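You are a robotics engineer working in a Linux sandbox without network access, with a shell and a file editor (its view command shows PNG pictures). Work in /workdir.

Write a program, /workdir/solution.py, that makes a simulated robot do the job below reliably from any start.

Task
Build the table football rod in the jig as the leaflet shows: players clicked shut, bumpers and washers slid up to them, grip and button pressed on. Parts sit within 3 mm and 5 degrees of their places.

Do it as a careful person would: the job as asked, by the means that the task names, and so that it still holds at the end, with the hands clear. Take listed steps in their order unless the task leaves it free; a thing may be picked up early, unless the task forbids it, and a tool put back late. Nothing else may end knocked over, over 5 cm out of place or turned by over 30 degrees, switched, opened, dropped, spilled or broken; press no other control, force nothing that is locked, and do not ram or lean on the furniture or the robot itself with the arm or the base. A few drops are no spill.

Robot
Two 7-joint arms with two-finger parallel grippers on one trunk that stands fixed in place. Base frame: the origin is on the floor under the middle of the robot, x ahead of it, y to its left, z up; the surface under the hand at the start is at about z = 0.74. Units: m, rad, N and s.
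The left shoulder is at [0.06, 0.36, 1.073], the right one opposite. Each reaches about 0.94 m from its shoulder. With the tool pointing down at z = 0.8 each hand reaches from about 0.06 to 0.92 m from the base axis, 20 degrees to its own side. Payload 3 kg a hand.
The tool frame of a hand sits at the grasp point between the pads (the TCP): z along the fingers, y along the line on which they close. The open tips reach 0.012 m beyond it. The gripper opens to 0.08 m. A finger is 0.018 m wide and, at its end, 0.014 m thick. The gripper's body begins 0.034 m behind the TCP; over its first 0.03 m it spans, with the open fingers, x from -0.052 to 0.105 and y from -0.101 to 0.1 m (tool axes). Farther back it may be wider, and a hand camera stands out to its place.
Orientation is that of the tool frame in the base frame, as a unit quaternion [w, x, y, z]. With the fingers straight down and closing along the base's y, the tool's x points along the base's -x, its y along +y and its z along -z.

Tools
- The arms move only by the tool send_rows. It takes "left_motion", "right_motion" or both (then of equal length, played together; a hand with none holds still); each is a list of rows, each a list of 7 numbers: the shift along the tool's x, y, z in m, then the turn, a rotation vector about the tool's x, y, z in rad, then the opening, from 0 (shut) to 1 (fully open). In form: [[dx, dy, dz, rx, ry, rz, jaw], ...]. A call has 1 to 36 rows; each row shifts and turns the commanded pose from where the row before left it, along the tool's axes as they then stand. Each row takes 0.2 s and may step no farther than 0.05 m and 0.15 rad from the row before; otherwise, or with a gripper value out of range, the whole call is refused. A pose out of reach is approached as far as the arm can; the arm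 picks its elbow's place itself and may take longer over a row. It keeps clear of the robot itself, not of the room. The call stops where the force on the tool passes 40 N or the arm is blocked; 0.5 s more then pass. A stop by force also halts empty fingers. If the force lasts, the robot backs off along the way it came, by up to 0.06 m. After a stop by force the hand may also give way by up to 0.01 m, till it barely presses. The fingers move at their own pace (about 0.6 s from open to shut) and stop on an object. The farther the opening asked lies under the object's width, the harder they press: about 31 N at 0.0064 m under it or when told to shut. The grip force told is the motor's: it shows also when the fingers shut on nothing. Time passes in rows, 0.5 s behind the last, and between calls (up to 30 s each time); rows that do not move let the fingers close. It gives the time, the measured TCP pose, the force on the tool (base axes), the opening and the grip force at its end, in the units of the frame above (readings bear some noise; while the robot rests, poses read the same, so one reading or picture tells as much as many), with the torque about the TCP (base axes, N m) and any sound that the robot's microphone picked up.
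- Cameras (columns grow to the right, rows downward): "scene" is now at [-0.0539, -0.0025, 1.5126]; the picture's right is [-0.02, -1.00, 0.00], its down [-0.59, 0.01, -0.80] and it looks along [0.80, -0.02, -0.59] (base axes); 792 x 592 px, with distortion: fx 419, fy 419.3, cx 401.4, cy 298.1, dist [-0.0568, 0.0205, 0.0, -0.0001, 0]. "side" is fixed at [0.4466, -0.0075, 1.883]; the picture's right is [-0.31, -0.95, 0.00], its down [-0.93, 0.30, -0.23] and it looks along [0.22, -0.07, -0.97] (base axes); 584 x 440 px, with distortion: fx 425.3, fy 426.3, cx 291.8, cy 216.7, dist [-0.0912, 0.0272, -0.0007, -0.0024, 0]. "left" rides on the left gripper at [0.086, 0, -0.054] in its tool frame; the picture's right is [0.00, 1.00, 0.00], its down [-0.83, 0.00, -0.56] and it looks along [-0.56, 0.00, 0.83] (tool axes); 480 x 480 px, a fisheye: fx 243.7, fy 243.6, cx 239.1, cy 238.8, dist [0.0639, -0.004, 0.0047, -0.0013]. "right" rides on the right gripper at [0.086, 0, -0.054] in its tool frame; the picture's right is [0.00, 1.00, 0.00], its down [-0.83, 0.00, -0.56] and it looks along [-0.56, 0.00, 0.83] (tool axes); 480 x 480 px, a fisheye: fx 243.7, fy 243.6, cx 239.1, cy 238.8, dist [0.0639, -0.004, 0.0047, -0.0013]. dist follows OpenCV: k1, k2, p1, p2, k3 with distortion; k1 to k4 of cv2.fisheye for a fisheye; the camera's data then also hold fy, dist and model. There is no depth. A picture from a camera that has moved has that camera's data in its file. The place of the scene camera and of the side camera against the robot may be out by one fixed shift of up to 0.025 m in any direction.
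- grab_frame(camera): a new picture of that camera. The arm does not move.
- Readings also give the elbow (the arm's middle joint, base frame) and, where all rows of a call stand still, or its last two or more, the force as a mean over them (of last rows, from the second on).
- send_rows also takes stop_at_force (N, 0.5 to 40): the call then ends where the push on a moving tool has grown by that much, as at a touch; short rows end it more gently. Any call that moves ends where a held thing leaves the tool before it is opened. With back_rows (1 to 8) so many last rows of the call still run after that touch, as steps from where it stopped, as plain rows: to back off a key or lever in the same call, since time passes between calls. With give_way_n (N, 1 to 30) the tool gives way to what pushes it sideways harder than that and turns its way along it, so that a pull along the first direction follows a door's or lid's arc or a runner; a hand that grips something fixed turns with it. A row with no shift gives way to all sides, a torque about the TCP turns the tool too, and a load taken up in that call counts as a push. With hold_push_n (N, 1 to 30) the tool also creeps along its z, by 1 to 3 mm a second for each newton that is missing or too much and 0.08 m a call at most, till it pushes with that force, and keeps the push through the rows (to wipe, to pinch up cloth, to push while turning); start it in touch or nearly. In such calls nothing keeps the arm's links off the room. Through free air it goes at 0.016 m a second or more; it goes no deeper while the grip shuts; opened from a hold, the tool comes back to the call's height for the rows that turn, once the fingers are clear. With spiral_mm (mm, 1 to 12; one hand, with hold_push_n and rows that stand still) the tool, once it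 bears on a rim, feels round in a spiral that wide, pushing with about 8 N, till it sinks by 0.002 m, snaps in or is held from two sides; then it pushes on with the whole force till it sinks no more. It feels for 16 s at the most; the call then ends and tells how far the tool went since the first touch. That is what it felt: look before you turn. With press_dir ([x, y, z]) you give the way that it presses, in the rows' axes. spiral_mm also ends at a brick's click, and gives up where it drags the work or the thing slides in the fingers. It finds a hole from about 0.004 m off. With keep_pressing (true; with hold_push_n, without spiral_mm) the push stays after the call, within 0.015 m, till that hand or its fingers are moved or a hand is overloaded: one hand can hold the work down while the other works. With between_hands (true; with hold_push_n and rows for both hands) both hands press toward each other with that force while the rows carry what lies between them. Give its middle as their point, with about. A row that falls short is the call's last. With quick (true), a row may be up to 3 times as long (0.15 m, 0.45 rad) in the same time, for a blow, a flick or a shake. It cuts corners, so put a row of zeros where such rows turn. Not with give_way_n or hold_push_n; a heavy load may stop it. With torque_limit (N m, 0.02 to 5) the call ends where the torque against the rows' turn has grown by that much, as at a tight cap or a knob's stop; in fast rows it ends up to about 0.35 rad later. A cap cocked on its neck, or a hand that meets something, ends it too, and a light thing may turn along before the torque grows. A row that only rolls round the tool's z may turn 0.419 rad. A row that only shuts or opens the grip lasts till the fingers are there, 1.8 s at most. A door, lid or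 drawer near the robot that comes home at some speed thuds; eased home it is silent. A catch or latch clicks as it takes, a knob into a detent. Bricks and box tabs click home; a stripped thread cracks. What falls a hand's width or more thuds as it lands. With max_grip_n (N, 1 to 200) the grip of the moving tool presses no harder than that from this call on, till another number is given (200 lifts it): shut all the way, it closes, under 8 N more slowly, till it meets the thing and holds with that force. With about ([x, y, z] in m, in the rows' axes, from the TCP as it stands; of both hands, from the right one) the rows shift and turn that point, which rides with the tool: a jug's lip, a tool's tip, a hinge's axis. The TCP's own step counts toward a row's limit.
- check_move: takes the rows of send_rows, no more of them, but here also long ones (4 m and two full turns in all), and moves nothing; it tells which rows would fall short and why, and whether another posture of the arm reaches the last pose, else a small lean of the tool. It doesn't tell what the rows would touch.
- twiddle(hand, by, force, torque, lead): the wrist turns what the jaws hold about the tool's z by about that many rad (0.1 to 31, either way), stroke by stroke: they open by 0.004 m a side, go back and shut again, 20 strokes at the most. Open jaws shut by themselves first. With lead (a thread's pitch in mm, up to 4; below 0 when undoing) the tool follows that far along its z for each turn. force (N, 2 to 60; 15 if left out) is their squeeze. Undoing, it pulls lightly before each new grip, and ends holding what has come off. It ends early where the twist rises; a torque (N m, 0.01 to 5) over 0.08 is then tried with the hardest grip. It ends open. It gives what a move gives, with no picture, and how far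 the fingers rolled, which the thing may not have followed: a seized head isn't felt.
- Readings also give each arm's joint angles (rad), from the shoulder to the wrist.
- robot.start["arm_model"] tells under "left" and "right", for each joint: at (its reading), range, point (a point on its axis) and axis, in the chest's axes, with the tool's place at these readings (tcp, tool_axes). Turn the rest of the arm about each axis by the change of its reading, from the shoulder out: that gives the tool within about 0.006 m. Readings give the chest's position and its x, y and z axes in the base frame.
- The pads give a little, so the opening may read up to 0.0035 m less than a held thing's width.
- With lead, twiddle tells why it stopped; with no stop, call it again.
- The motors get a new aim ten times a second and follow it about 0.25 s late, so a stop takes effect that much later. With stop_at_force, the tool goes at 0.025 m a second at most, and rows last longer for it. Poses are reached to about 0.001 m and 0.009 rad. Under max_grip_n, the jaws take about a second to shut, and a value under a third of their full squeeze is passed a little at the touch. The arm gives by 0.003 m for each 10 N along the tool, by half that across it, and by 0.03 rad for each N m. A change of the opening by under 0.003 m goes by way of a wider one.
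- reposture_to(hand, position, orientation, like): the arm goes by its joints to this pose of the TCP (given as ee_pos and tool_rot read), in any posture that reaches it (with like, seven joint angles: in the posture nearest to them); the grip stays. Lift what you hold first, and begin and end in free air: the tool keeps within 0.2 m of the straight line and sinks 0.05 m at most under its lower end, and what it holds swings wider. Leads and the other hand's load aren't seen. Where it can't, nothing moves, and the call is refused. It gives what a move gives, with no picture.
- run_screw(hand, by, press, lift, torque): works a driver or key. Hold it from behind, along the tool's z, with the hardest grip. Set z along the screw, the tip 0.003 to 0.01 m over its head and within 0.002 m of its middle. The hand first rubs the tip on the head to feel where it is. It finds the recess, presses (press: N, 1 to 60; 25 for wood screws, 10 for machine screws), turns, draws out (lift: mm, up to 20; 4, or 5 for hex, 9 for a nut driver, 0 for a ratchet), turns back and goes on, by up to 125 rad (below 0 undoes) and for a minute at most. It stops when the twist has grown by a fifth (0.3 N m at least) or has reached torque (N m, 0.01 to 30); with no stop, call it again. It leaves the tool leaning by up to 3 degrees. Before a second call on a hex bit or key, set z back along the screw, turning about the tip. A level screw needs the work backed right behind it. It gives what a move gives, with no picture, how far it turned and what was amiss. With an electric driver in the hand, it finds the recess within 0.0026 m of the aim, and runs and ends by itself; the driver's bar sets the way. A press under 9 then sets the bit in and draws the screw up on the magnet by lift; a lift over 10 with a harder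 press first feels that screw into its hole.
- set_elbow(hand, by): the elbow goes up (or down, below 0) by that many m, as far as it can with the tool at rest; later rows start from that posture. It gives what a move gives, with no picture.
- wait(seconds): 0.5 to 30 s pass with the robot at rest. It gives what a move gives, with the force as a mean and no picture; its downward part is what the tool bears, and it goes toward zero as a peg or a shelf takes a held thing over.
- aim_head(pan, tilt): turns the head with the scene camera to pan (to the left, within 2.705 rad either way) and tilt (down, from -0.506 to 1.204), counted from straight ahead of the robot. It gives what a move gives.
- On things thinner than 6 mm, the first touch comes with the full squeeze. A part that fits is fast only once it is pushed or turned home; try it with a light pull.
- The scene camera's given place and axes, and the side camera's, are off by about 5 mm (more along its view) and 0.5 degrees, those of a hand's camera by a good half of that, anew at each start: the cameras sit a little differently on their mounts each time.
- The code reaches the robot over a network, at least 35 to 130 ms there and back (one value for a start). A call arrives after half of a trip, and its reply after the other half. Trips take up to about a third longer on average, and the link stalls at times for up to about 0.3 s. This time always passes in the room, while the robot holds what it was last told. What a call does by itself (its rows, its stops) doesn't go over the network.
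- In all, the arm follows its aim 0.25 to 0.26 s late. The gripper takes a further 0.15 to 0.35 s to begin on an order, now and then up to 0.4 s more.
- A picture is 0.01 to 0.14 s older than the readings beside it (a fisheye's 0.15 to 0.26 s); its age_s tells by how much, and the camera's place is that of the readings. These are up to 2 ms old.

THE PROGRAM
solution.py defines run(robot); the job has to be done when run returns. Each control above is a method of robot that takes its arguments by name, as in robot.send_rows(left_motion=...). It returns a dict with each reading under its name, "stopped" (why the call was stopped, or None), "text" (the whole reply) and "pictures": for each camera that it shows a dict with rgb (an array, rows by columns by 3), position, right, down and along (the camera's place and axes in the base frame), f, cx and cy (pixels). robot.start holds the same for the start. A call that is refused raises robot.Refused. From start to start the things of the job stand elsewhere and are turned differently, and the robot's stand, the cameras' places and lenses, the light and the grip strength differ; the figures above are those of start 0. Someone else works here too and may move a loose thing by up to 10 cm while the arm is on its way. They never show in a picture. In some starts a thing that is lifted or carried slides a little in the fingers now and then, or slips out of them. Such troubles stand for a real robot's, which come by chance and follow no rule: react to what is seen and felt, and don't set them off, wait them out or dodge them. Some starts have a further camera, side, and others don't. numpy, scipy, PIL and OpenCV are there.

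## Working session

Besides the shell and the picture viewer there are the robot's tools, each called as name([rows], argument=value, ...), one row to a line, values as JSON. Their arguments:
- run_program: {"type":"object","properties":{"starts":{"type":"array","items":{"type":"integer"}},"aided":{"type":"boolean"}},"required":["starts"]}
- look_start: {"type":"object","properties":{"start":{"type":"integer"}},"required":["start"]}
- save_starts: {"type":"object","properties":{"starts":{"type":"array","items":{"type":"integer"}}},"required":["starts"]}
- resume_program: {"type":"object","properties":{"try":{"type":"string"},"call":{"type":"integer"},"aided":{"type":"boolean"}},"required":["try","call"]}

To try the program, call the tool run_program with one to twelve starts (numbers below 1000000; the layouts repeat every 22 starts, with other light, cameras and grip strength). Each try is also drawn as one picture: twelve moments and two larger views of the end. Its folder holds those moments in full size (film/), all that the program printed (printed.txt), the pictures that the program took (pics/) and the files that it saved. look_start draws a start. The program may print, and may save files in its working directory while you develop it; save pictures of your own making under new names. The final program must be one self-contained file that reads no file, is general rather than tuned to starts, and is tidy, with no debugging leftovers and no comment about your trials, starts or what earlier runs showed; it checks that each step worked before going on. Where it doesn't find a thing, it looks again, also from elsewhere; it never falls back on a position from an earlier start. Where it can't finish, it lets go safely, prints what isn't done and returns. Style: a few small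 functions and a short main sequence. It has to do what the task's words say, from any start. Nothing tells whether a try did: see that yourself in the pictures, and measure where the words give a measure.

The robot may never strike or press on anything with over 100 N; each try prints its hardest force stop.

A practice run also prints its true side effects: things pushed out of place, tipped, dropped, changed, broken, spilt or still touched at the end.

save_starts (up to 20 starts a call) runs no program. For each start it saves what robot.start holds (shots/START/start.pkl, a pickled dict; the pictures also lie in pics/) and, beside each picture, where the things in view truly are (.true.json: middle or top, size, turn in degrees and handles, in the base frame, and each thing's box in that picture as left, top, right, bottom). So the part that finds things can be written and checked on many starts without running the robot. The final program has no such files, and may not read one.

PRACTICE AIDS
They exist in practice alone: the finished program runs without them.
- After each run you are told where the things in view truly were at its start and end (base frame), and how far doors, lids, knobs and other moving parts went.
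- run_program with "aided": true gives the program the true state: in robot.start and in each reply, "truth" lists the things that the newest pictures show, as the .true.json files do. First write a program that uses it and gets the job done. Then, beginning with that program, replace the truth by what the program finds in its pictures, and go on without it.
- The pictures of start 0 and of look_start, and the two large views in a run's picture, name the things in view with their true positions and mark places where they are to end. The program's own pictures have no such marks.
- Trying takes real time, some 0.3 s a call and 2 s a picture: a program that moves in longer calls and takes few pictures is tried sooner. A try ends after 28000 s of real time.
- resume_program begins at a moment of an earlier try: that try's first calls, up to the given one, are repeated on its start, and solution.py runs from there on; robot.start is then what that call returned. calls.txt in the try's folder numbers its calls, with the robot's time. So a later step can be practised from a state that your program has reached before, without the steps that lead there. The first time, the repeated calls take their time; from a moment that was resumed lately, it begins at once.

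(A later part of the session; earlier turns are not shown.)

```bash
cd /workdir && cat src/b_vision.py src/c_search.py
```

```text
# ---------------------------------------------------------------- pictures

RED, DARK, WHITE, BROWN, YELLOW, BLUE = range(6)
ANY = -1


def likeness(rgb):
    """How much a pixel looks like each of the colours; a step of 1 is a clear edge."""
    r, g, b = np.moveaxis(rgb + 10, -1, 0)
    top, low = np.maximum(np.maximum(r, g), b), np.minimum(np.minimum(r, g), b)
    return np.stack([np.minimum((2 * r - 2.6 * g + 0.6 * b) / (r + g), 0.8) / 0.22, -np.log(top) / 0.25,
                     low / top / 0.14 + np.log(top) / 0.6, (r - g) / (r + g) / 0.05, (g - b) / (g + b) / 0.15], -1)


def contrasts(inner, outer):
    """How clearly each of the colours ends between two pixels, and last how clearly they differ at all."""
    return np.dstack([likeness(inner) - likeness(outer), norm(np.log((inner + 10) / (outer + 10))) / 0.3])


def shades(rgb, light):
    """How surely each pixel has each of the colours, from 0 to 1."""
    r, g, b = np.moveaxis(rgb + 10, -1, 0)
    redder, greener, bright = (r - g) / (r + g), (g - b) / (g + b), rgb.max(-1) / light
    lit = (bright - 0.4) / 0.2
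    return np.clip([(redder - 0.2) / 0.2, 1 - lit, np.minimum((0.1 - np.hypot(redder + 0.02, greener)) / 0.04, lit - 0.7),
                    np.minimum((0.09 - abs(redder - 0.18)) / 0.04, greener / 0.1), np.minimum(greener / 0.1 - 2.5, (0.2 - redder) / 0.05),
                    np.minimum(-(redder + greener) / 0.05 - 2, lit + 0.5)], 0, 1)


def balanced(rgb):
    """A picture without its colour cast, judged by the blue of the table."""
    table = rgb[shades(rgb, 1)[BLUE] > 0.9]
    return rgb * np.float32([0.74, 1, 1.265] / np.median(table / table[:, 1:2].clip(1), 0)) if len(table) > 10000 else rgb


class View:
    """A picture from a hand camera, with the tool pose at which it was taken."""

    def __init__(self, arm):
        picture = arm.robot.grab_frame(camera=arm.name)['pictures'][arm.name]
        self.arm, self.width = arm, arm.width
        self.rgb = balanced(np.asarray(picture['rgb'], np.float32))
        self.light = np.percentile(self.rgb.max(2), 75)
        self.focal, self.centre = np.array([picture['f'], picture['fy']]), np.array([picture['cx'], picture['cy']])
        self.lens = np.r_[picture['dist'][::-1], 1]
        axes = Rotation.from_matrix(np.transpose([picture[name] for name in ('right', 'down', 'along')])).as_matrix()
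        self.tool = arm.pose.copy()
        self.tool[:3, :3] = axes @ CAMERA[:3, :3].T

    @property
    def camera(self):
        return self.tool @ self.arm.mount

    def project(self, points):
        """The pixels of points given in the camera's frame."""
        angle = np.arctan2(norm(points[..., :2]), points[..., 2])
        return unit(points[..., :2]) * (angle * np.polyval(self.lens, angle ** 2))[..., None] * self.focal + self.centre

    def on_level(self, pixels, z):
        """The points at height z that these pixels show."""
        flat = (pixels - self.centre) / self.focal
        angle = norm(flat)
        for _ in range(10):
            angle = norm(flat) / np.polyval(self.lens, angle ** 2)
        rays = np.c_[unit(flat) * np.sin(angle)[:, None], np.cos(angle)] @ self.camera[:3, :3].T
        return self.camera[:3, 3] + rays * ((z - self.camera[2, 3]) / np.minimum(rays[:, 2], -0.05))[:, None]

    def shows(self, points):
        """Which points are near, in the picture, and hidden neither by the fingers nor by the gripper's body."""
        local, eye = apply(inv(self.tool), points), self.arm.mount[:3, 3]
        seen = apply(inv(self.arm.mount), local)
        clear = (norm(seen) < 450) & (unit(seen)[..., 2] > 0.47) & (abs(self.project(seen) - self.rgb.shape[0] / 2) < 232).all(-1)
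        for x, low, inner in (27, -35, 0), (10, 11, self.width / 2 + 1.5), (-10, 11, self.width / 2 + 1.5):
            passing = eye + (local - eye) * ((eye[0] - x) / np.maximum(eye[0] - local[..., 0], 1e-6))[..., None]
            clear &= (local[..., 0] > x) | (passing[..., 2] > low) | (abs(passing[..., 1]) < inner)
        return clear

    def sample(self, pixels):
        return cv2.remap(self.rgb, pixels.astype(np.float32), None, cv2.INTER_LINEAR)

    def shades_at(self, points):
        """The shades at a two-dimensional array of points; none where they are hidden."""
        return shades(self.sample(self.project(apply(inv(self.camera), points))), self.light) * self.shows(points)

    def edges(self, outline, T):
        """The visible edge points of an outline at pose T: in the camera's frame, as pixels, their normals, colours."""
        to_camera = inv(self.camera) @ T
        edge = outline(inv(to_camera)[:3, 3])
        edge = edge[self.shows(apply(T, edge[:, :3]))]
        points = apply(to_camera, edge[:, :3])
        pixels = self.project(points)
        along, out = (self.project(apply(to_camera, edge[:, :3] + 0.1 * edge[:, k:k + 3])) - pixels for k in (3, 6))
        normals = unit(along[:, ::-1] * [1, -1])
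        return points, pixels, normals * np.sign((normals * out).sum(1))[:, None], edge[:, 9].astype(int)

    def misses(self, pixels, normals, colours, reach):
        """How many pixels outward the picture's edges lie, and where there is an edge at all."""
        steps, rows = np.arange(-reach - 2.5, reach + 2.6, 0.5), np.arange(len(pixels))
        lines = pixels[:, None] + steps[:, None] * normals[:, None]
        rgb = sum(self.sample(lines + k * (normals[:, ::-1] * [1, -1])[:, None]) for k in (-1, 0, 1)) / 3
        drops = contrasts(rgb[:, 2:-8], rgb[:, 8:-2])[rows, :, colours]
        best = np.argmax(drops * (1 - 0.4 * abs(steps[5:-5]) / reach), 1)
        window = rgb[rows[:, None], best[:, None] + np.arange(11)]
        slope = np.maximum((np.diff(window, axis=1) * (window[:, 9] - window[:, 1])[:, None]).sum(2), 0) ** 2 + 1e-6
        return steps[best] + slope @ (0.25 + 0.5 * np.arange(10)) / slope.sum(1), drops[rows, best] > 1


def fit(outline, views, guess, slack, reaches=(6, 4, 2, 2), axes=np.eye(3), calibrate=()):
    """Moves a pose until its outline lies on the pictures' edges. Returns it, and the share of the outline found.

    slack tells how far the guess may be off along and about the axes. The camera mounts of the arms to calibrate move too.
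    """
    T, stiffness = guess, 1 / np.r_[slack, [4, 4, 4, 0.5, 0.5, 0.5] * len(calibrate)] ** 2
    for reach in reaches:
        rows, count = [np.zeros((0, len(stiffness) + 1))], 0
        for view in views:
            points, pixels, normals, colours = view.edges(outline, T)
            if len(points):
                miss, found = view.misses(pixels, normals, colours, reach)
                slope = ((view.project(points[:, None] + 0.01 * np.eye(3)) - pixels[:, None]) * normals[:, None]).sum(2) * 100
                along, levers = slope @ view.camera[:3, :3].T @ axes, (apply(view.camera, points) - T[:3, 3]) @ axes
                mounts = [np.c_[-slope, np.radians(np.cross(slope, points))] * (arm is view.arm) for arm in calibrate]
                rows.append(np.column_stack([miss, along, np.radians(np.cross(levers, along)), *mounts])[found])
                count += len(points)
        misses, slopes, step = np.vstack(rows)[:, 0], np.vstack(rows)[:, 1:], 0 * stiffness
        remounts = [np.r_[D[:3, 3], turn_of(D)] for D in (inv(CAMERA) @ arm.mount for arm in calibrate)]
        strayed = np.concatenate([(T - guess)[:3, 3] @ axes, turn_of(T @ inv(guess)) @ axes, *remounts])
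        for scale in reach * np.array([0.6, 0.4, 0.25, 0.18, 0.18]):
            weighted = slopes.T / (scale ** 2 + (misses - slopes @ step) ** 2) / 4
            step = np.linalg.solve(weighted @ slopes + np.diag(stiffness), weighted @ misses - stiffness * strayed)
        T = moved(T, axes @ step[:3], axes @ step[3:6])
        for arm, change in zip(calibrate, step[6:].reshape(-1, 2, 3)):
            arm.mount = arm.mount @ pose(*change)
    return T, np.sum(abs(misses - slopes @ step) < 1) / max(count, 15)


# ---------------------------------------------------------------- outlines

def edge(points, along, out, colour):
    """Rows of point, direction, direction away from the colour, and colour."""
    return np.c_[points, np.broadcast_to(along, points.shape), np.broadcast_to(out, points.shape), [colour] * len(points)]


def line(a, b, out, colour, spacing=2.5):
    a, b = np.array(a, float), np.array(b, float)
    return edge(np.linspace(a, b, int(norm(b - a) / spacing) + 3)[1:-1], unit(b - a), out, colour)


RAYS = np.array([[np.cos(a), 0, np.sin(a)] for a in np.radians(np.arange(5, 360, 10))])


def band(eye, y, radius, out, colour):
    """The visible half of a colour's border round the y axis."""
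    return edge(RAYS * radius + Y * y, np.cross(RAYS, Y), out * Y, colour)[RAYS @ unit(eye - Y * y) > 0.3]


def flanks(eye, y0, y1, radius, colour):
    """The two straight borders of a cylinder along the y axis."""
    towards, spread = np.arctan2(eye[2], eye[0]), np.arccos(min(radius / np.hypot(eye[0], eye[2]), 1))
    outs = [np.array([np.cos(a), 0, np.sin(a)]) for a in (towards - spread, towards + spread)]
    return np.vstack([line(out * radius + Y * y0, out * radius + Y * y1, out, colour, 3) for out in outs])


def drum(eye, half, radius, rounding, colour):
    """The silhouette of a cylinder along the y axis, with rounded rims."""
    lines = [flanks(eye, rounding - half, half - rounding, radius, colour)]
    for out in -Y, Y:
        centres = RAYS * (radius - rounding) + out * (half - rounding)
        across, along = ((eye - centres) * RAYS).sum(1), (eye - centres) @ out
        normals = unit(abs(along)[:, None] * RAYS + abs(across)[:, None] * out)
        lines.append(edge(centres + rounding * normals, np.cross(RAYS, Y), normals, colour)[across * along < 0])
    return np.vstack(lines)


def jig_outline(eye):
    """The dark figures on the floors of the three nests, from the rod's axis over the middle one."""
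    head = RAYS[::2][:, [0, 2, 1]]
    figure = [edge(head * 10.65 + X * 29.4, np.cross(head, Z), head, DARK), line((15.6, -8, 0), (15.6, 8, 0), X, DARK)]
    for side in (-1, 1):
        for x0, x1, half in (-79, -68.6, 9.3), (-68.6, -44, 7.65), (-42, -24.15, 12.35), (-24.15, 15.6, 15.05):
            figure.append(line((x0, side * half, 0), (x1, side * half, 0), side * Y, DARK, 3.5))
        figure.append(line((-44, side * 7.65, 0), (-44, side * 12.35, 0), -X, DARK))
    figures = np.vstack([np.vstack(figure) + np.r_[0, y, -13, np.zeros(7)] for y in (-170, 0, 170)])
    return figures[abs(figures[:, 1] - eye[1]) < 2 * eye[2] + 30]


def shell_outline(eye, back):
    """Half a player, head along x, from the middle of its thickness at the groove. back is +1 if its back is up."""
    seen = np.array([eye[0], eye[1], back * eye[2] + 6.5])

    def border(axis, out, wall, span, thick, colour, joint=0.0):
        """The silhouette of a wall that is sharp at the mating face (depth 0) and rounded at the back."""
        section = [(0, joint), (0, thick - 2.5), (0.75, thick - 0.75), (2.5, thick)] if seen[2] > 0 or not joint else [(0, 0)]
        inset, depth = max(section, key=lambda c: (out * (wall - seen[axis]) - c[0]) / (abs(seen[2] - c[1]) + 1e-6))
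        ends = [np.r_[np.roll([wall - out * inset, along], axis), back * (depth - 6.5)] for along in span]
        return line(*ends, out * np.eye(3)[axis], colour)

    lines = [border(0, -1, -85.8, (-8, 8), 12.6, DARK), border(0, 1, -70, (-7, 7), 12.6, DARK, 6.5),
             border(0, -1, -44, (-7, 7), 12.6, WHITE, 8), border(0, 1, -24, (-11, 11), 12.6, WHITE, 10)]
    for side in (-1, 1):
        lines.append(border(0, 1, 16, (9 * side, 15 * side), 13, RED))
        for span, half, thick, colour in (((-84, -72), 11, 12.6, DARK), ((-67, -47), 9, 8.7, RED), ((-42, -26), 14, 12.6, WHITE),
                                          ((-23, -8), 16.9, 13, RED), ((8, 15), 16.9, 13, RED)):
            lines.append(border(1, side, side * half, span, thick, colour))
    return np.vstack(lines)


def pegged_outline(eye):
    return shell_outline(eye, -1)


def striped_outline(eye):
    stripes = [line((-19, y + 2.2 * side, 6.4), (11, y + 2.2 * side, 6.4), side * Y, WHITE, 6) for y in (-8, 0, 8) for side in (-1, 1)]
    ends = [line((x, y - 1, 6.4), (x, y + 1, 6.4), out * X, WHITE) for y in (-8, 0, 8) for x, out in ((-21.1, -1), (13.4, 1))]
    return np.vstack([shell_outline(eye, 1)] + (stripes + ends if eye[2] > 0.6 * norm(eye[:2]) else []))


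def bumper_outline(eye):
    return drum(eye, 12, 15, 1.5, DARK)


def washer_outline(eye):
    """The washer's silhouette, and the gap that is seen through its bore."""
    bore = [edge(RAYS * 7.6 + Y * y, np.cross(RAYS, Y), -RAYS, ANY)[RAYS @ eye * eye[1] * y > (eye[0] ** 2 + eye[2] ** 2) / 2]
            for y in (-2, 2)]
    return np.vstack([drum(eye, 3.5, 15, 1.5, ANY)] + bore)


def grip_outline(eye):
    """The grip, with its rings and its bore towards +y."""
    rings = [band(eye, y + out, 14.4, out, DARK) for y in (24.1, 30, 35.9) for out in (-1, 1)]
    return np.vstack([drum(eye, 48, 14.5, 1, BROWN)] + rings)


def button_outline(eye):
    """The button's head, with the stem towards +y."""
    return drum(eye, 6, 13.3, 1.5, RED)


def rod_outline(eye):
    """The rod's yellow band, from its middle; the rod runs along +y."""
    return np.vstack([flanks(eye, -19, 19, 6.8, YELLOW), band(eye, -20.25, 6.8, -1, YELLOW), band(eye, 20.25, 6.8, 1, YELLOW)])


# ---------------------------------------------------------------- the kit

class Kind:
    """A sort of part. marks are (x, y, z, colour, weight); stances are its likely poses, the usual one first."""

    def __init__(self, name, outline, marks, low, high, stances, least):
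        self.name, self.outline, self.marks, self.stances, self.least = name, outline, np.array(marks, float), stances, least
        self.low, self.high = np.array(low, float), np.array(high, float)

    def score(self, seen):
        """The weighted share of the marks that have their colours; seen gives the shade at each mark."""
        weights = self.marks[:, 4]
        return sum(weight * shade for weight, shade in zip(weights, seen)) / weights.clip(0).sum()

    def resembles(self, view, T):
        return self.score(view.shades_at(apply(T, self.marks[None, :, :3]))[self.marks[:, 3].astype(int), 0, range(len(self.marks))])


def lying(*heights):
    return [shift(z=z) for z in heights]


def flat(*heights):
    return [shift(z=z) @ spin(X, 90) for z in heights]


def ring_marks(colour, radius, *ys):
    top = [(*ray * radius + Y * y, colour, 1) for ray in RAYS[3:15:3] for y in ys]
    return top + [(x, 0, 0, colour, -2 * len(ys)) for x in (-24, 24)]


BODY = [(-78, 0, 6, DARK, 2), (-62, 0, 3, RED, 1), (-50, 0, 3, RED, 1), (-34, -8, 6, WHITE, 1), (-34, 8, 6, WHITE, 1), (29, 0, 5, DARK, -1)]
CHEST = [(x, y, 6.4) for x in (-16, 11) for y in (-8, 0, 8)]
SHELL = (-86, -17, -6.5), (40, 17, 6.5), lying(6.5, 18.5, 46.5), 0.6
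PEGGED = Kind('pegged shell', pegged_outline, BODY + [(*p, RED, 0.7) for p in CHEST], *SHELL)
STRIPED = Kind('striped shell', striped_outline, BODY + [(*p, RED, -0.5) for p in CHEST], *SHELL)
BUMPER = Kind('bumper', bumper_outline, ring_marks(DARK, 11, -7, 7), (-15, -12, -15), (15, 12, 15), lying(22.5, 15) + flat(12, 24), 0.55)
WASHER = Kind('washer', washer_outline, ring_marks(WHITE, 13, 0), (-15, -3.5, -15), (15, 3.5, 15), lying(22.5, 15) + flat(3.5, 15.5), 0.5)
GRIP = Kind('grip', grip_outline, ring_marks(BROWN, 10, -43, -14, 14, 43), (-14.5, -48, -14.5), (14.5, 48, 14.5),
            lying(22, 14.5), 0.45)
BUTTON = Kind('button', button_outline, ring_marks(RED, 10, -2, 2), (-13, -6, -13), (13, 14, 13),
              [T @ spin(X, 4) for T in lying(20.8, 13)] + flat(6, 18), 0.5)
ROD = Kind('rod', rod_outline, [(x, y, 0, YELLOW, weight) for y in (-16, 0, 16) for x, weight in ((0, 1), (-12, -0.5), (12, -0.5))]
           + [(0, 32, 0, YELLOW, -1), (0, 50, 0, BLUE, -1), (0, 80, 0, BLUE, -1)], (-7, -25, -7), (7, 645, 7), lying(37, 53), 0.55)
JIG = Kind('jig', jig_outline, [(x, y + side, -13, DARK, weight) for y in (-170, 0, 170) for x, side, weight in
                                ((-70, 0, 1), (-10, -9, 1), (-10, 9, 1), (29, 0, 1), (-60, -14, -1), (-60, 14, -1), (-85, 0, -1))],
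           (-100, -235, -53), (52, 235, -41), lying(53), 0.4)
SHELLS, RINGS, PRESSED = (PEGGED, STRIPED), (BUMPER, WASHER), (GRIP, BUTTON)
KIT = {PEGGED: 3, STRIPED: 3, ROD: 1, GRIP: 1, BUMPER: 2, WASHER: 2, BUTTON: 1}


# ---------------------------------------------------------------- finding things

CELL = 2
GRID = np.moveaxis(np.mgrid[-170:370:CELL, -360:360:CELL, 0:1], 0, -1)[:, :, 0]


def guesses(kind, view, stance, count=10):
    """The poses at which the colours in one picture suit a kind best."""
    marks = apply(stance, kind.marks[:, :3])
    middle = marks.mean(0)
    points = GRID + np.r_[view.camera[:2, 3], middle[2]]
    seen = [cv2.blur(shade, (2, 2)) for shade in view.shades_at(points).astype(np.float32)]
    table = np.argwhere(cv2.blur(seen[BLUE], (5, 5)) > 0.9)[:, ::-1]
    if len(table) == 0:
        return
    table = cv2.fillConvexPoly(np.zeros(GRID.shape[:2], np.float32), cv2.convexHull(table), 1)
    turns = np.arange(0, 360, np.clip(400 / norm(marks - middle).max(), 2, 20).round())
    steps = np.round([apply(spin(Z, turn), marks - middle)[:, :2] / CELL for turn in turns]).astype(int)
    scores = np.array([kind.score(np.roll(seen[int(c)], -s, (0, 1)) for c, s in zip(kind.marks[:, 3], step)) for step in steps]) * table
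    for _ in range(count):
        k, i, j = np.unravel_index(scores.argmax(), scores.shape)
        if scores[k, i, j] < 0.45:
            return
        yield pose(points[i, j], Z * turns[k]) @ pose(-middle) @ stance
        scores[abs(wrap(turns - turns[k])) < 35, max(i - 6, 0):i + 7, max(j - 6, 0):j + 7] = 0


def inside(kind, T, points, margin=0.0):
    local = apply(inv(T), points)
    return ((local > kind.low - margin) & (local < kind.high + margin)).all(-1)


def refit(kind, views, guess, slack, axes=np.eye(3)):
    """The best of several fits that begin round the guess."""
    offsets = [0 * Z] + [sign * slack[k] * axes[:, k] for k in range(3) for sign in (-1, 1) if slack[k] > 3]
    fits = [fit(kind.outline, views, moved(guess, offset), slack, (5, 4, 3, 2), axes) for offset in offsets]
    T = max(fits, key=lambda f: f[1] - norm((f[0] - guess)[:3, 3]) / 200)[0]
    return fit(kind.outline, views, T, slack, (3, 2, 2), axes)


def verify(kind, views, guess):
    """How well the pictures bear out a part near this pose (0 if they do not), and its measured pose."""
    T, share = refit(kind, views, guess, [3, 5, 3, 0.3, 0.3, 5], spin(Z, heading(guess))[:3, :3])
    looks = [kind.resembles(view, T) for view in views if view.shows(T[:3, 3])] or [0]
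    return (share + max(looks) + 0.05 * len(looks)) * (share > kind.least and np.mean(looks) > 0.4), T


def search(kind, views, table, count, known=()):
    """The poses of up to so many parts of a kind, apart from the known parts (kind, pose). The usual stance is tried first."""
    found, fits = [], []
    for stances, leeway in (kind.stances[:1], 4), (kind.stances[1:], np.inf):
        for stance, view in itertools.product(stances, views if len(found) < count else ()):
            for guess in guesses(kind, view, shift(z=table) @ stance):
                ray = guess[:3, 3] + np.arange(-30, 31, 5)[:, None] * unit((view.camera - guess)[:3, 3])
                taken = any(inside(k, P, ray, 1).any() for k, P in known) or any(score and close(guess, P, 7, 20) for score, P in fits)
                if guess[0, 3] < 960 and not taken:
                    T = fit(kind.outline, [view], guess, [5, 5, 0.1, 0.1, 0.1, 10], (5, 4, 3))[0]
                    if kind.resembles(view, T) > 0.55:
                        fits.append(verify(kind, views, T))
        for score, T in sorted(fits, key=lambda f: -f[0]):
            new = len(found) < count and not any(inside(kind, P, T[:3, 3], 8) for P in found)
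            if score and new and abs(T[2, 3] - table - kind.stances[0][2, 3]) < leeway:
                found.append(T)
    return found
```

```bash
cd /workdir && cat src/d_plan.py src/e_bench.py
```

```text
# ---------------------------------------------------------------- room for the gripper

FIXTURES = [((-100, -235, -53), (52, 235, -41)), ((-189, -200, -53), (-151, 200, -45)), ((82, -272, -53), (108, 272, -41)),
            *(((82, y - 10, -53), (108, y + 10, -14)) for y in (-256, 256)), *(((-92, y - 19, -53), (41, y + 19, -13)) for y in (-170, 0, 170))]


def patch(xs, ys, zs, spacing=4):
    """Points on a slope that spans xs and runs from (ys[0], zs[0]) to (ys[1], zs[1])."""
    count = int(np.hypot(ys[1] - ys[0], zs[1] - zs[0]) / spacing) + 2
    return np.array([(x, y, z) for x in np.linspace(*xs, int((xs[1] - xs[0]) / spacing) + 2)
                     for y, z in zip(np.linspace(*ys, count), np.linspace(*zs, count))])


FINGER = np.vstack([patch((-9.5, 9.5), ys, zs) for ys, zs in (((0, 14), (12, 12)), ((14, 21), (12, -12)), ((21, 31), (-12, -28)))])
PALM = np.vstack([patch((-23, 23), (-102, 102), (-33, -33), 6), patch((-34, 34), (-102, 102), (-42, -42), 8),
                  patch((-54, 106), (-40, 40), (-43, -43), 8)])


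@functools.lru_cache
def gripper(opening):
    """Points on the underside of the gripper, in the tool frame."""
    finger = FINGER + Y * opening / 2
    return np.vstack([finger, finger * [1, -1, 1], PALM])


def underside(kind, margin=0.0):
    (x0, y0, _), (x1, y1, _) = kind.low - margin, kind.high + margin
    return patch((x0, x1), (y0, y1), (kind.low[2],) * 2, 6)


class Relief:
    """The height of the table from its front edge on, the fixtures and some parts (kind, pose), with a margin round each."""

    def __init__(self, jig, parts=(), front=0):
        self.table = jig[2, 3] - 53
        self.heights = np.full((1200, 2400), self.table, np.float32)
        self.heights[:front] = 0
        blocks = [(jig, low, high) for low, high in FIXTURES] + [(T, kind.low, kind.high) for kind, T in parts]
        for corners in sorted((apply(T, list(itertools.product(*zip(low, high)))) for T, low, high in blocks), key=lambda c: c[:, 2].max()):
            hull = cv2.convexHull(np.round(corners[:, 1::-1] + [1200, 0]).astype(np.int32))
            cv2.fillConvexPoly(self.heights, hull, corners[:, 2].max())
            cv2.polylines(self.heights, [hull], True, corners[:, 2].max(), 2)

    def overlap(self, points):
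        """By how much these points would have to rise to be clear."""
        x, y = np.clip(points[:, :2] + [0.5, 1200.5], 0, [1199, 2399]).astype(int).T
        return (self.heights[x, y] - points[:, 2]).max()

    def admits(self, arm, tool, opening):
        """Whether the arm reaches this pose and the gripper can come straight down to it."""
        return tool[2, 2] < 0.05 and self.overlap(apply(tool, gripper(opening))) < 0.5 and arm.reaches(tool)


# ---------------------------------------------------------------- ways to hold and move a part

Grasp = namedtuple('Grasp', 'cost tool width opening seats')
Hop = namedtuple('Hop', 'cost arm grasp start end')


def pinches(tips, width, cost):
    """Grasps with the fingertips at a pose, closing along its y. Only those that cost nothing extra can seat the part."""
    return [Grasp(cost + abs(tilt) / 10 + yaw / 180 + (16 - room) / 4, tips @ hand(0, 0, abs(tilt) / 6, yaw, tilt) @ shift(z=-12), width,
                  width + room, cost == 0) for room in (16, 8) for yaw in (0, 180) for tilt in (0, 12, -12, 24, -24)]


def shell_grasps(seating):
    """Across the torso at the place that leaves room in the jig, or elsewhere to move the shell."""
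    places = (seating, 34, 0), (-34, 28, 3), (6, 34, 4), (-78, 22, 6)
    return [grasp for x, width, cost in places for grasp in pinches(shift(x, 0, -5.2), width, cost)]


def round_grasps(along, above, width):
    """Across the axis, high enough to keep the fingertips off the rails of the tray."""
    return [Grasp(2 * (yaw < 0) + abs(pitch) / 5, shift(y=along) @ spin(X, pitch) @ hand(0, 0, above, yaw), width, 46, True)
            for yaw in (90, -90) for pitch in (0, 7, -7)]


def stray_grasps(width, alongs, flat_depth=None, thickness=None):
    """For a round part that has left the tray: across it as it lies on its side or flat, or by its faces."""
    places = [(shift(0, along, -3) @ spin(Z, 90), width) for along in alongs]
    places += [(shift(y=-flat_depth) @ spin(X, -90) @ spin(Z, 90), width)] if flat_depth is not None else []
    places += [(np.eye(4), thickness)] if thickness else []
    return [grasp for tips, size in places for grasp in pinches(tips, size, 6)]


GRASPS = {PEGGED: shell_grasps(-12), STRIPED: shell_grasps(-19.5),
          BUMPER: round_grasps(0, 5.3, 30) + stray_grasps(30, [0], -1, 24), WASHER: round_grasps(0, 5.3, 30) + stray_grasps(30, [0], 2.3, 7),
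          GRIP: round_grasps(15, 5.8, 29) + stray_grasps(29, [0, -33, 33]), BUTTON: round_grasps(-6.5, 7.5, 26) + stray_grasps(26, [0], 4)}
PRESSES = [Grasp(lean / 10, hand(-10, 0, 6.5 + lean / 6, yaw, lean) @ shift(z=-12), 0, 0, False) for lean in (0, 12, 24) for yaw in (0, 90, -90)]
ROLLS = [spin(Y, roll) for roll in (0, -5, 5, -9, 9, -14, 14, -20, 20)]


def symmetries(kind, T):
    """The turns that leave a part, lying as it does, the same to the gripper."""
    if abs(T[2, 1]) > 0.7:
        return [spin(Y, roll) for roll in range(0, 360, 45)]
    return [spin(Z, turn) for turn in ((0, 180) if kind in RINGS else (0,))]


def holds(relief, ways, kind, path, turns=(np.eye(4),)):
    """The hops, cheapest first, of those ways (arm, grasp) that have room all along a part's path. Round parts may be rolled."""
    rolls, found = ROLLS[:1] if kind in SHELLS else ROLLS, []
    for arm, grasp in ways:
        hops = []
        for (k, roll), turn in itertools.product(enumerate(rolls), turns):
            poses = [T @ turn @ roll for T in path]
            cost = grasp.cost + k / 4 + max(arm.stretch(poses[-1] @ grasp.tool) - 680, 0) / 15
            if all(cost < hop.cost for hop in hops) and all(relief.admits(arm, T @ grasp.tool, grasp.opening) for T in poses):
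                hops = [Hop(cost, arm, grasp, poses[0], poses[-1])]
        found += hops
    return sorted(found, key=lambda hop: hop.cost)


def cheapest(takes, puts):
    """The best hop that takes a part and puts it down with one arm and one grasp, or None."""
    hops = [put._replace(cost=take.cost + put.cost, start=take.start) for take in takes for put in puts
            if take.arm is put.arm and take.grasp is put.grasp]
    return min(hops, key=lambda hop: hop.cost, default=None)


def free_spots(bench, relief, kind, T, goal):
    """Places on the bare table where a part could lie, as (detour, pose), the shortest detour first."""
    spots, foot = [], underside(kind, 10)
    for x, y, turn in itertools.product(range(535, 800, 10), range(-720, 721, 40), range(0, 360, 45)):
        spot = pose((x, y, relief.table - kind.low[2]), Z * turn)
        if relief.overlap(apply(spot, foot)) < 1 and bench.is_bare(apply(spot, foot)):
            spots.append((norm((spot - T)[:3, 3]) + norm((spot - goal)[:3, 3]), spot))
    return sorted(spots, key=lambda spot: spot[0])


def relay(bench, relief, kind, takes, puts):
    """The best hop to a place on the table from which one of the hops puts can be made, or None."""
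    best, (ways_in, ways_out) = None, ([(arm, hop.grasp) for arm in bench.arms for hop in [h for h in hops if h.arm is arm][:4]]
                                       for hops in (takes, puts))
    for detour, spot in free_spots(bench, relief, kind, takes[0].start, puts[0].end):
        if best and 2 * (takes[0].cost + puts[0].cost) + detour / 100 > best.cost:
            break
        first = cheapest(takes, holds(relief, ways_in, kind, [spot]))
        second = first and cheapest(holds(relief, ways_out, kind, [spot]), puts)
        if second and (not best or first.cost + second.cost + detour / 100 < best.cost):
            best = first._replace(cost=first.cost + second.cost + detour / 100)
    return best


def drag(bench, relief, kind, T):
    """A hop on which the shut fingers press on a shell and slide it to where it can be gripped, or None."""
    presses = [Grasp(0, inv(T) @ hand(*apply(T, (x, 0, 6.5 + lean / 5)), yaw, lean) @ shift(z=-12), 0, 0, False)
               for lean in (0, 12) for x in (-10, -34, 8) for yaw in (0, 90, -90, 45, -45)]
    body = underside(kind)[abs(underside(kind)[:, 1]) < 12]
    for distance, turn in itertools.product(range(30, 181, 30), heading(T) + np.arange(0, 360, 15)):
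        path = [moved(T, d * spin(Z, turn)[:3, 0]) for d in np.linspace(0, distance, 7)]
        if max(relief.overlap(apply(P, body)) for P in path[1:]) < 3 and bench.is_bare(apply(path[-1], body)):
            if any(hop.cost < 2 for hop in holds(relief, itertools.product(bench.arms, GRASPS[kind][:10]), kind, path[-1:])):
                for press, arm in itertools.product(presses, bench.arms):
                    if all(relief.admits(arm, P @ press.tool, 0) for P in path):
                        return Hop(0, arm, press, T, path[-1])
    return None


def route(bench, part, path, later=()):
    """The next hop that brings a part towards the path into its seat, and whether it is the last.

    later are parts (kind, pose) that will be in the way by the time it is seated.
    """
    kind, now, then = part.kind, bench.relief(part), bench.relief(part, later)
    ways, turns = list(itertools.product(bench.arms, GRASPS[kind])), symmetries(kind, part.pose)
    puts = holds(then, [(arm, grasp) for arm, grasp in ways if grasp.seats], kind, path)
    last = cheapest(holds(then, [(hop.arm, hop.grasp) for hop in puts], kind, [part.pose], turns), puts)
    if last:
        return last, True
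    takes = holds(now, ways, kind, [part.pose], turns)
    hop = takes and puts and relay(bench, then, kind, takes, puts) or kind in SHELLS and drag(bench, now, kind, part.pose)
    if not hop:
        raise Trouble(f'there is no room to handle the {kind.name}')
    return hop, False


# ---------------------------------------------------------------- the bench

LOOKOUTS = [[(700, 170, 1000, 0), (700, 500, 1000, 0)], [(750, 100, 950, -150), (740, 420, 950, -150), (620, 40, 930, 0), (620, 330, 930, 0)]]
NEST_VIEWS = (0, 25, 0, 90), (50, 16, 15, 60), (-70, 0, -15, 60), (-130, 20, 20, 70), (-180, 5, 0, 50)


class Part:
    """A part as last seen. Once it is mounted it has a seat, and is neither searched for nor lifted again."""

    def __init__(self, kind, T):
        self.kind, self.pose, self.seat, self.snapped = kind, T, None, False


class Bench:
    """The arms, the jig and the parts."""

    def __init__(self, robot):
        self.arms = self.right, self.left = Arm(robot, 'right'), Arm(robot, 'left')
        self.jig, self.ready, self.parts, self.views, self.bare = None, False, [], [], None
        self.lookouts, self.front = itertools.cycle(LOOKOUTS), 0

    def loose(self, kind):
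        return [part for part in self.parts if part.kind is kind and part.seat is None]

    def mounted_at(self, seat):
        return next((part for part in self.parts if part.seat is seat), None)

    def others(self, part=None):
        lying = [p for p in self.parts if p is not part and all(p is not arm.load for arm in self.arms)]
        return [(p.kind, p.pose if p.seat is None else p.seat) for p in lying]

    def relief(self, without=None, later=()):
        return Relief(self.jig, [*self.others(without), *later], self.front)

    def is_bare(self, points):
        """Whether the last survey showed the table, or a shell lying on it, at all these points."""
        x, y = np.clip((points[:, :2] - [400, -900]) / 5 + 0.5, 0, [119, 359]).astype(int).T
        return self.bare[x, y].all()

    def rested(self, kind, T):
        """A measured pose, made exact where the part plainly lies in its usual way. Tray and rack hold their parts along the jig."""
        on_jig = inv(self.jig) @ T
        in_tray = kind in RINGS + PRESSED and (abs(on_jig[:3, 3] - [-170, 0, -31]) < [8, 200, 8]).all()
        if in_tray or kind is ROD and abs(wrap(2 * heading(on_jig))) < 16:
            T = pose(T[:3, 3], Z * heading(self.jig))
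        usual = pose((*T[:2, 3], self.jig[2, 3] - 53), Z * heading(T)) @ kind.stances[0]
        sunk = kind in SHELLS and T[2, 3] < usual[2, 3]
        return usual if in_tray or sunk or close(T, usual, 3.5, 3 if kind in SHELLS else 25) else T

    def travel(self, goals):
        """Takes hands to their goals, high enough over everything, after parking the other hand."""
        for arm in self.arms:
            if arm not in goals and not close(arm.aim, parked(arm), 30, 30):
                self.park(arm)
        self.glide(goals)

    def park(self, *arms):
        self.glide({arm: parked(arm) for arm in arms})
        for arm in arms:
            arm.unwind()

    def glide(self, goals):
        rise = 0
        for arm, path in leg({arm: arm.aim for arm in goals}, goals, 15).items():
            if self.jig is not None and not close(raised(arm.aim, (goals[arm] - arm.aim)[2, 3]), goals[arm], 8, 8):
                points = np.vstack([gripper(arm.width), apply(arm.held, underside(arm.load.kind)) if arm.load else gripper(arm.opening)])
                rise = max(rise, self.relief().overlap(np.vstack([apply(T, points) for T in [arm.aim] + path])) + (15 if arm.load else 35))
        detour = [{arm: raised(arm.aim, rise) for arm in goals}, {arm: raised(goal, rise) for arm, goal in goals.items()}]
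        go(*detour[:2 * int(rise > 0)], goals, rest=1)

    def look_round(self, lookouts):
        """Pictures of the table from both hands, which take turns in the middle."""
        views = []
        for pair in zip(lookouts, lookouts[::-1]):
            self.travel({arm: hand(x, y * arm.side, z, yaw * arm.side) for arm, (x, y, z, yaw) in zip(self.arms, pair)})
            views += [View(arm) for arm in self.arms]
        return views

    def find_jig(self):
        """Finds the jig, and from close views of its nests also how the cameras sit on the hands."""
        for T in search(JIG, self.views, 740, 1):
            self.jig, views = pose(T[:3, 3], Z * heading(T)), []
            for arm, (yaw, lean, roll, back) in itertools.product(self.arms, NEST_VIEWS):
                nest = self.jig @ shift(-25, 170 * arm.side, -13) @ spin(X, roll * arm.side)
                self.travel({arm: nest @ hand(yaw=yaw * arm.side, lean=lean) @ shift(z=-back)})
                views.append(View(arm))
            self.jig, share = fit(jig_outline, views, self.jig, [10, 10, 10, 0.02, 0.02, 2], (12, 9, 6, 4, 3, 2, 2, 2), calibrate=self.arms)
            self.ready = share > 0.6

    def take_stock(self):
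        """Finds the loose parts in the survey's pictures, and where the table is bare."""
        table = self.jig[2, 3] - 53
        self.parts = [part for part in self.parts if part.seat is not None]
        for kind, count in KIT.items():
            missing = count - sum(part.kind is kind for part in self.parts)
            self.parts += [Part(kind, self.rested(kind, T)) for T in search(kind, self.views, table, missing, self.others())]
        cells = np.moveaxis(np.mgrid[400:1000:5, -900:900:5, table:table + 1], 0, -1)[:, :, 0]
        self.bare = np.any([view.shades_at(cells)[BLUE] > 0.3 for view in self.views]
                           + [inside(kind, T, cells, 15) for kind, T in self.others() if kind in SHELLS], 0)
        self.front = 390 + 5 * np.argmax(self.bare.sum(1) > 50)

    def survey(self):
        """Looks over the whole table, and again from elsewhere if the jig or a part is missing."""
        self.views = []
        for _ in LOOKOUTS:
            self.views += self.look_round(next(self.lookouts))
            if not self.ready:
                self.find_jig()
            if self.ready:
                self.take_stock()
            if len(self.parts) == sum(KIT.values()):
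                return
        if not self.ready:
            raise Trouble('the jig is not to be seen')

    def locate(self, part, views):
        """Measures a part in close pictures. Returns whether it showed in them."""
        kind, on_rod = part.kind, part.seat is not None and part.kind not in SHELLS
        tilt, least = 2 if kind in SHELLS else 0.3, kind.least * (0.7 if on_rod else 1)
        T, share = refit(kind, views, part.pose, [1, 5, 0.3, 0.3, 0.3, 1] if on_rod else [5, 5, 4, tilt, tilt, 0.05 if kind is ROD else 6])
        if share < least or fit(kind.outline, views[-1:], T, [0.1] * 6, (2,))[1] < 0.75 * least:
            return False
        part.pose = fit(kind.outline, views, self.rested(kind, T), [3, 3, 0.01, 0.01, 0.01, 0.01], (3, 2))[0]
        return True


def parked(arm):
    return hand(650, 560 * arm.side, 1000)
```

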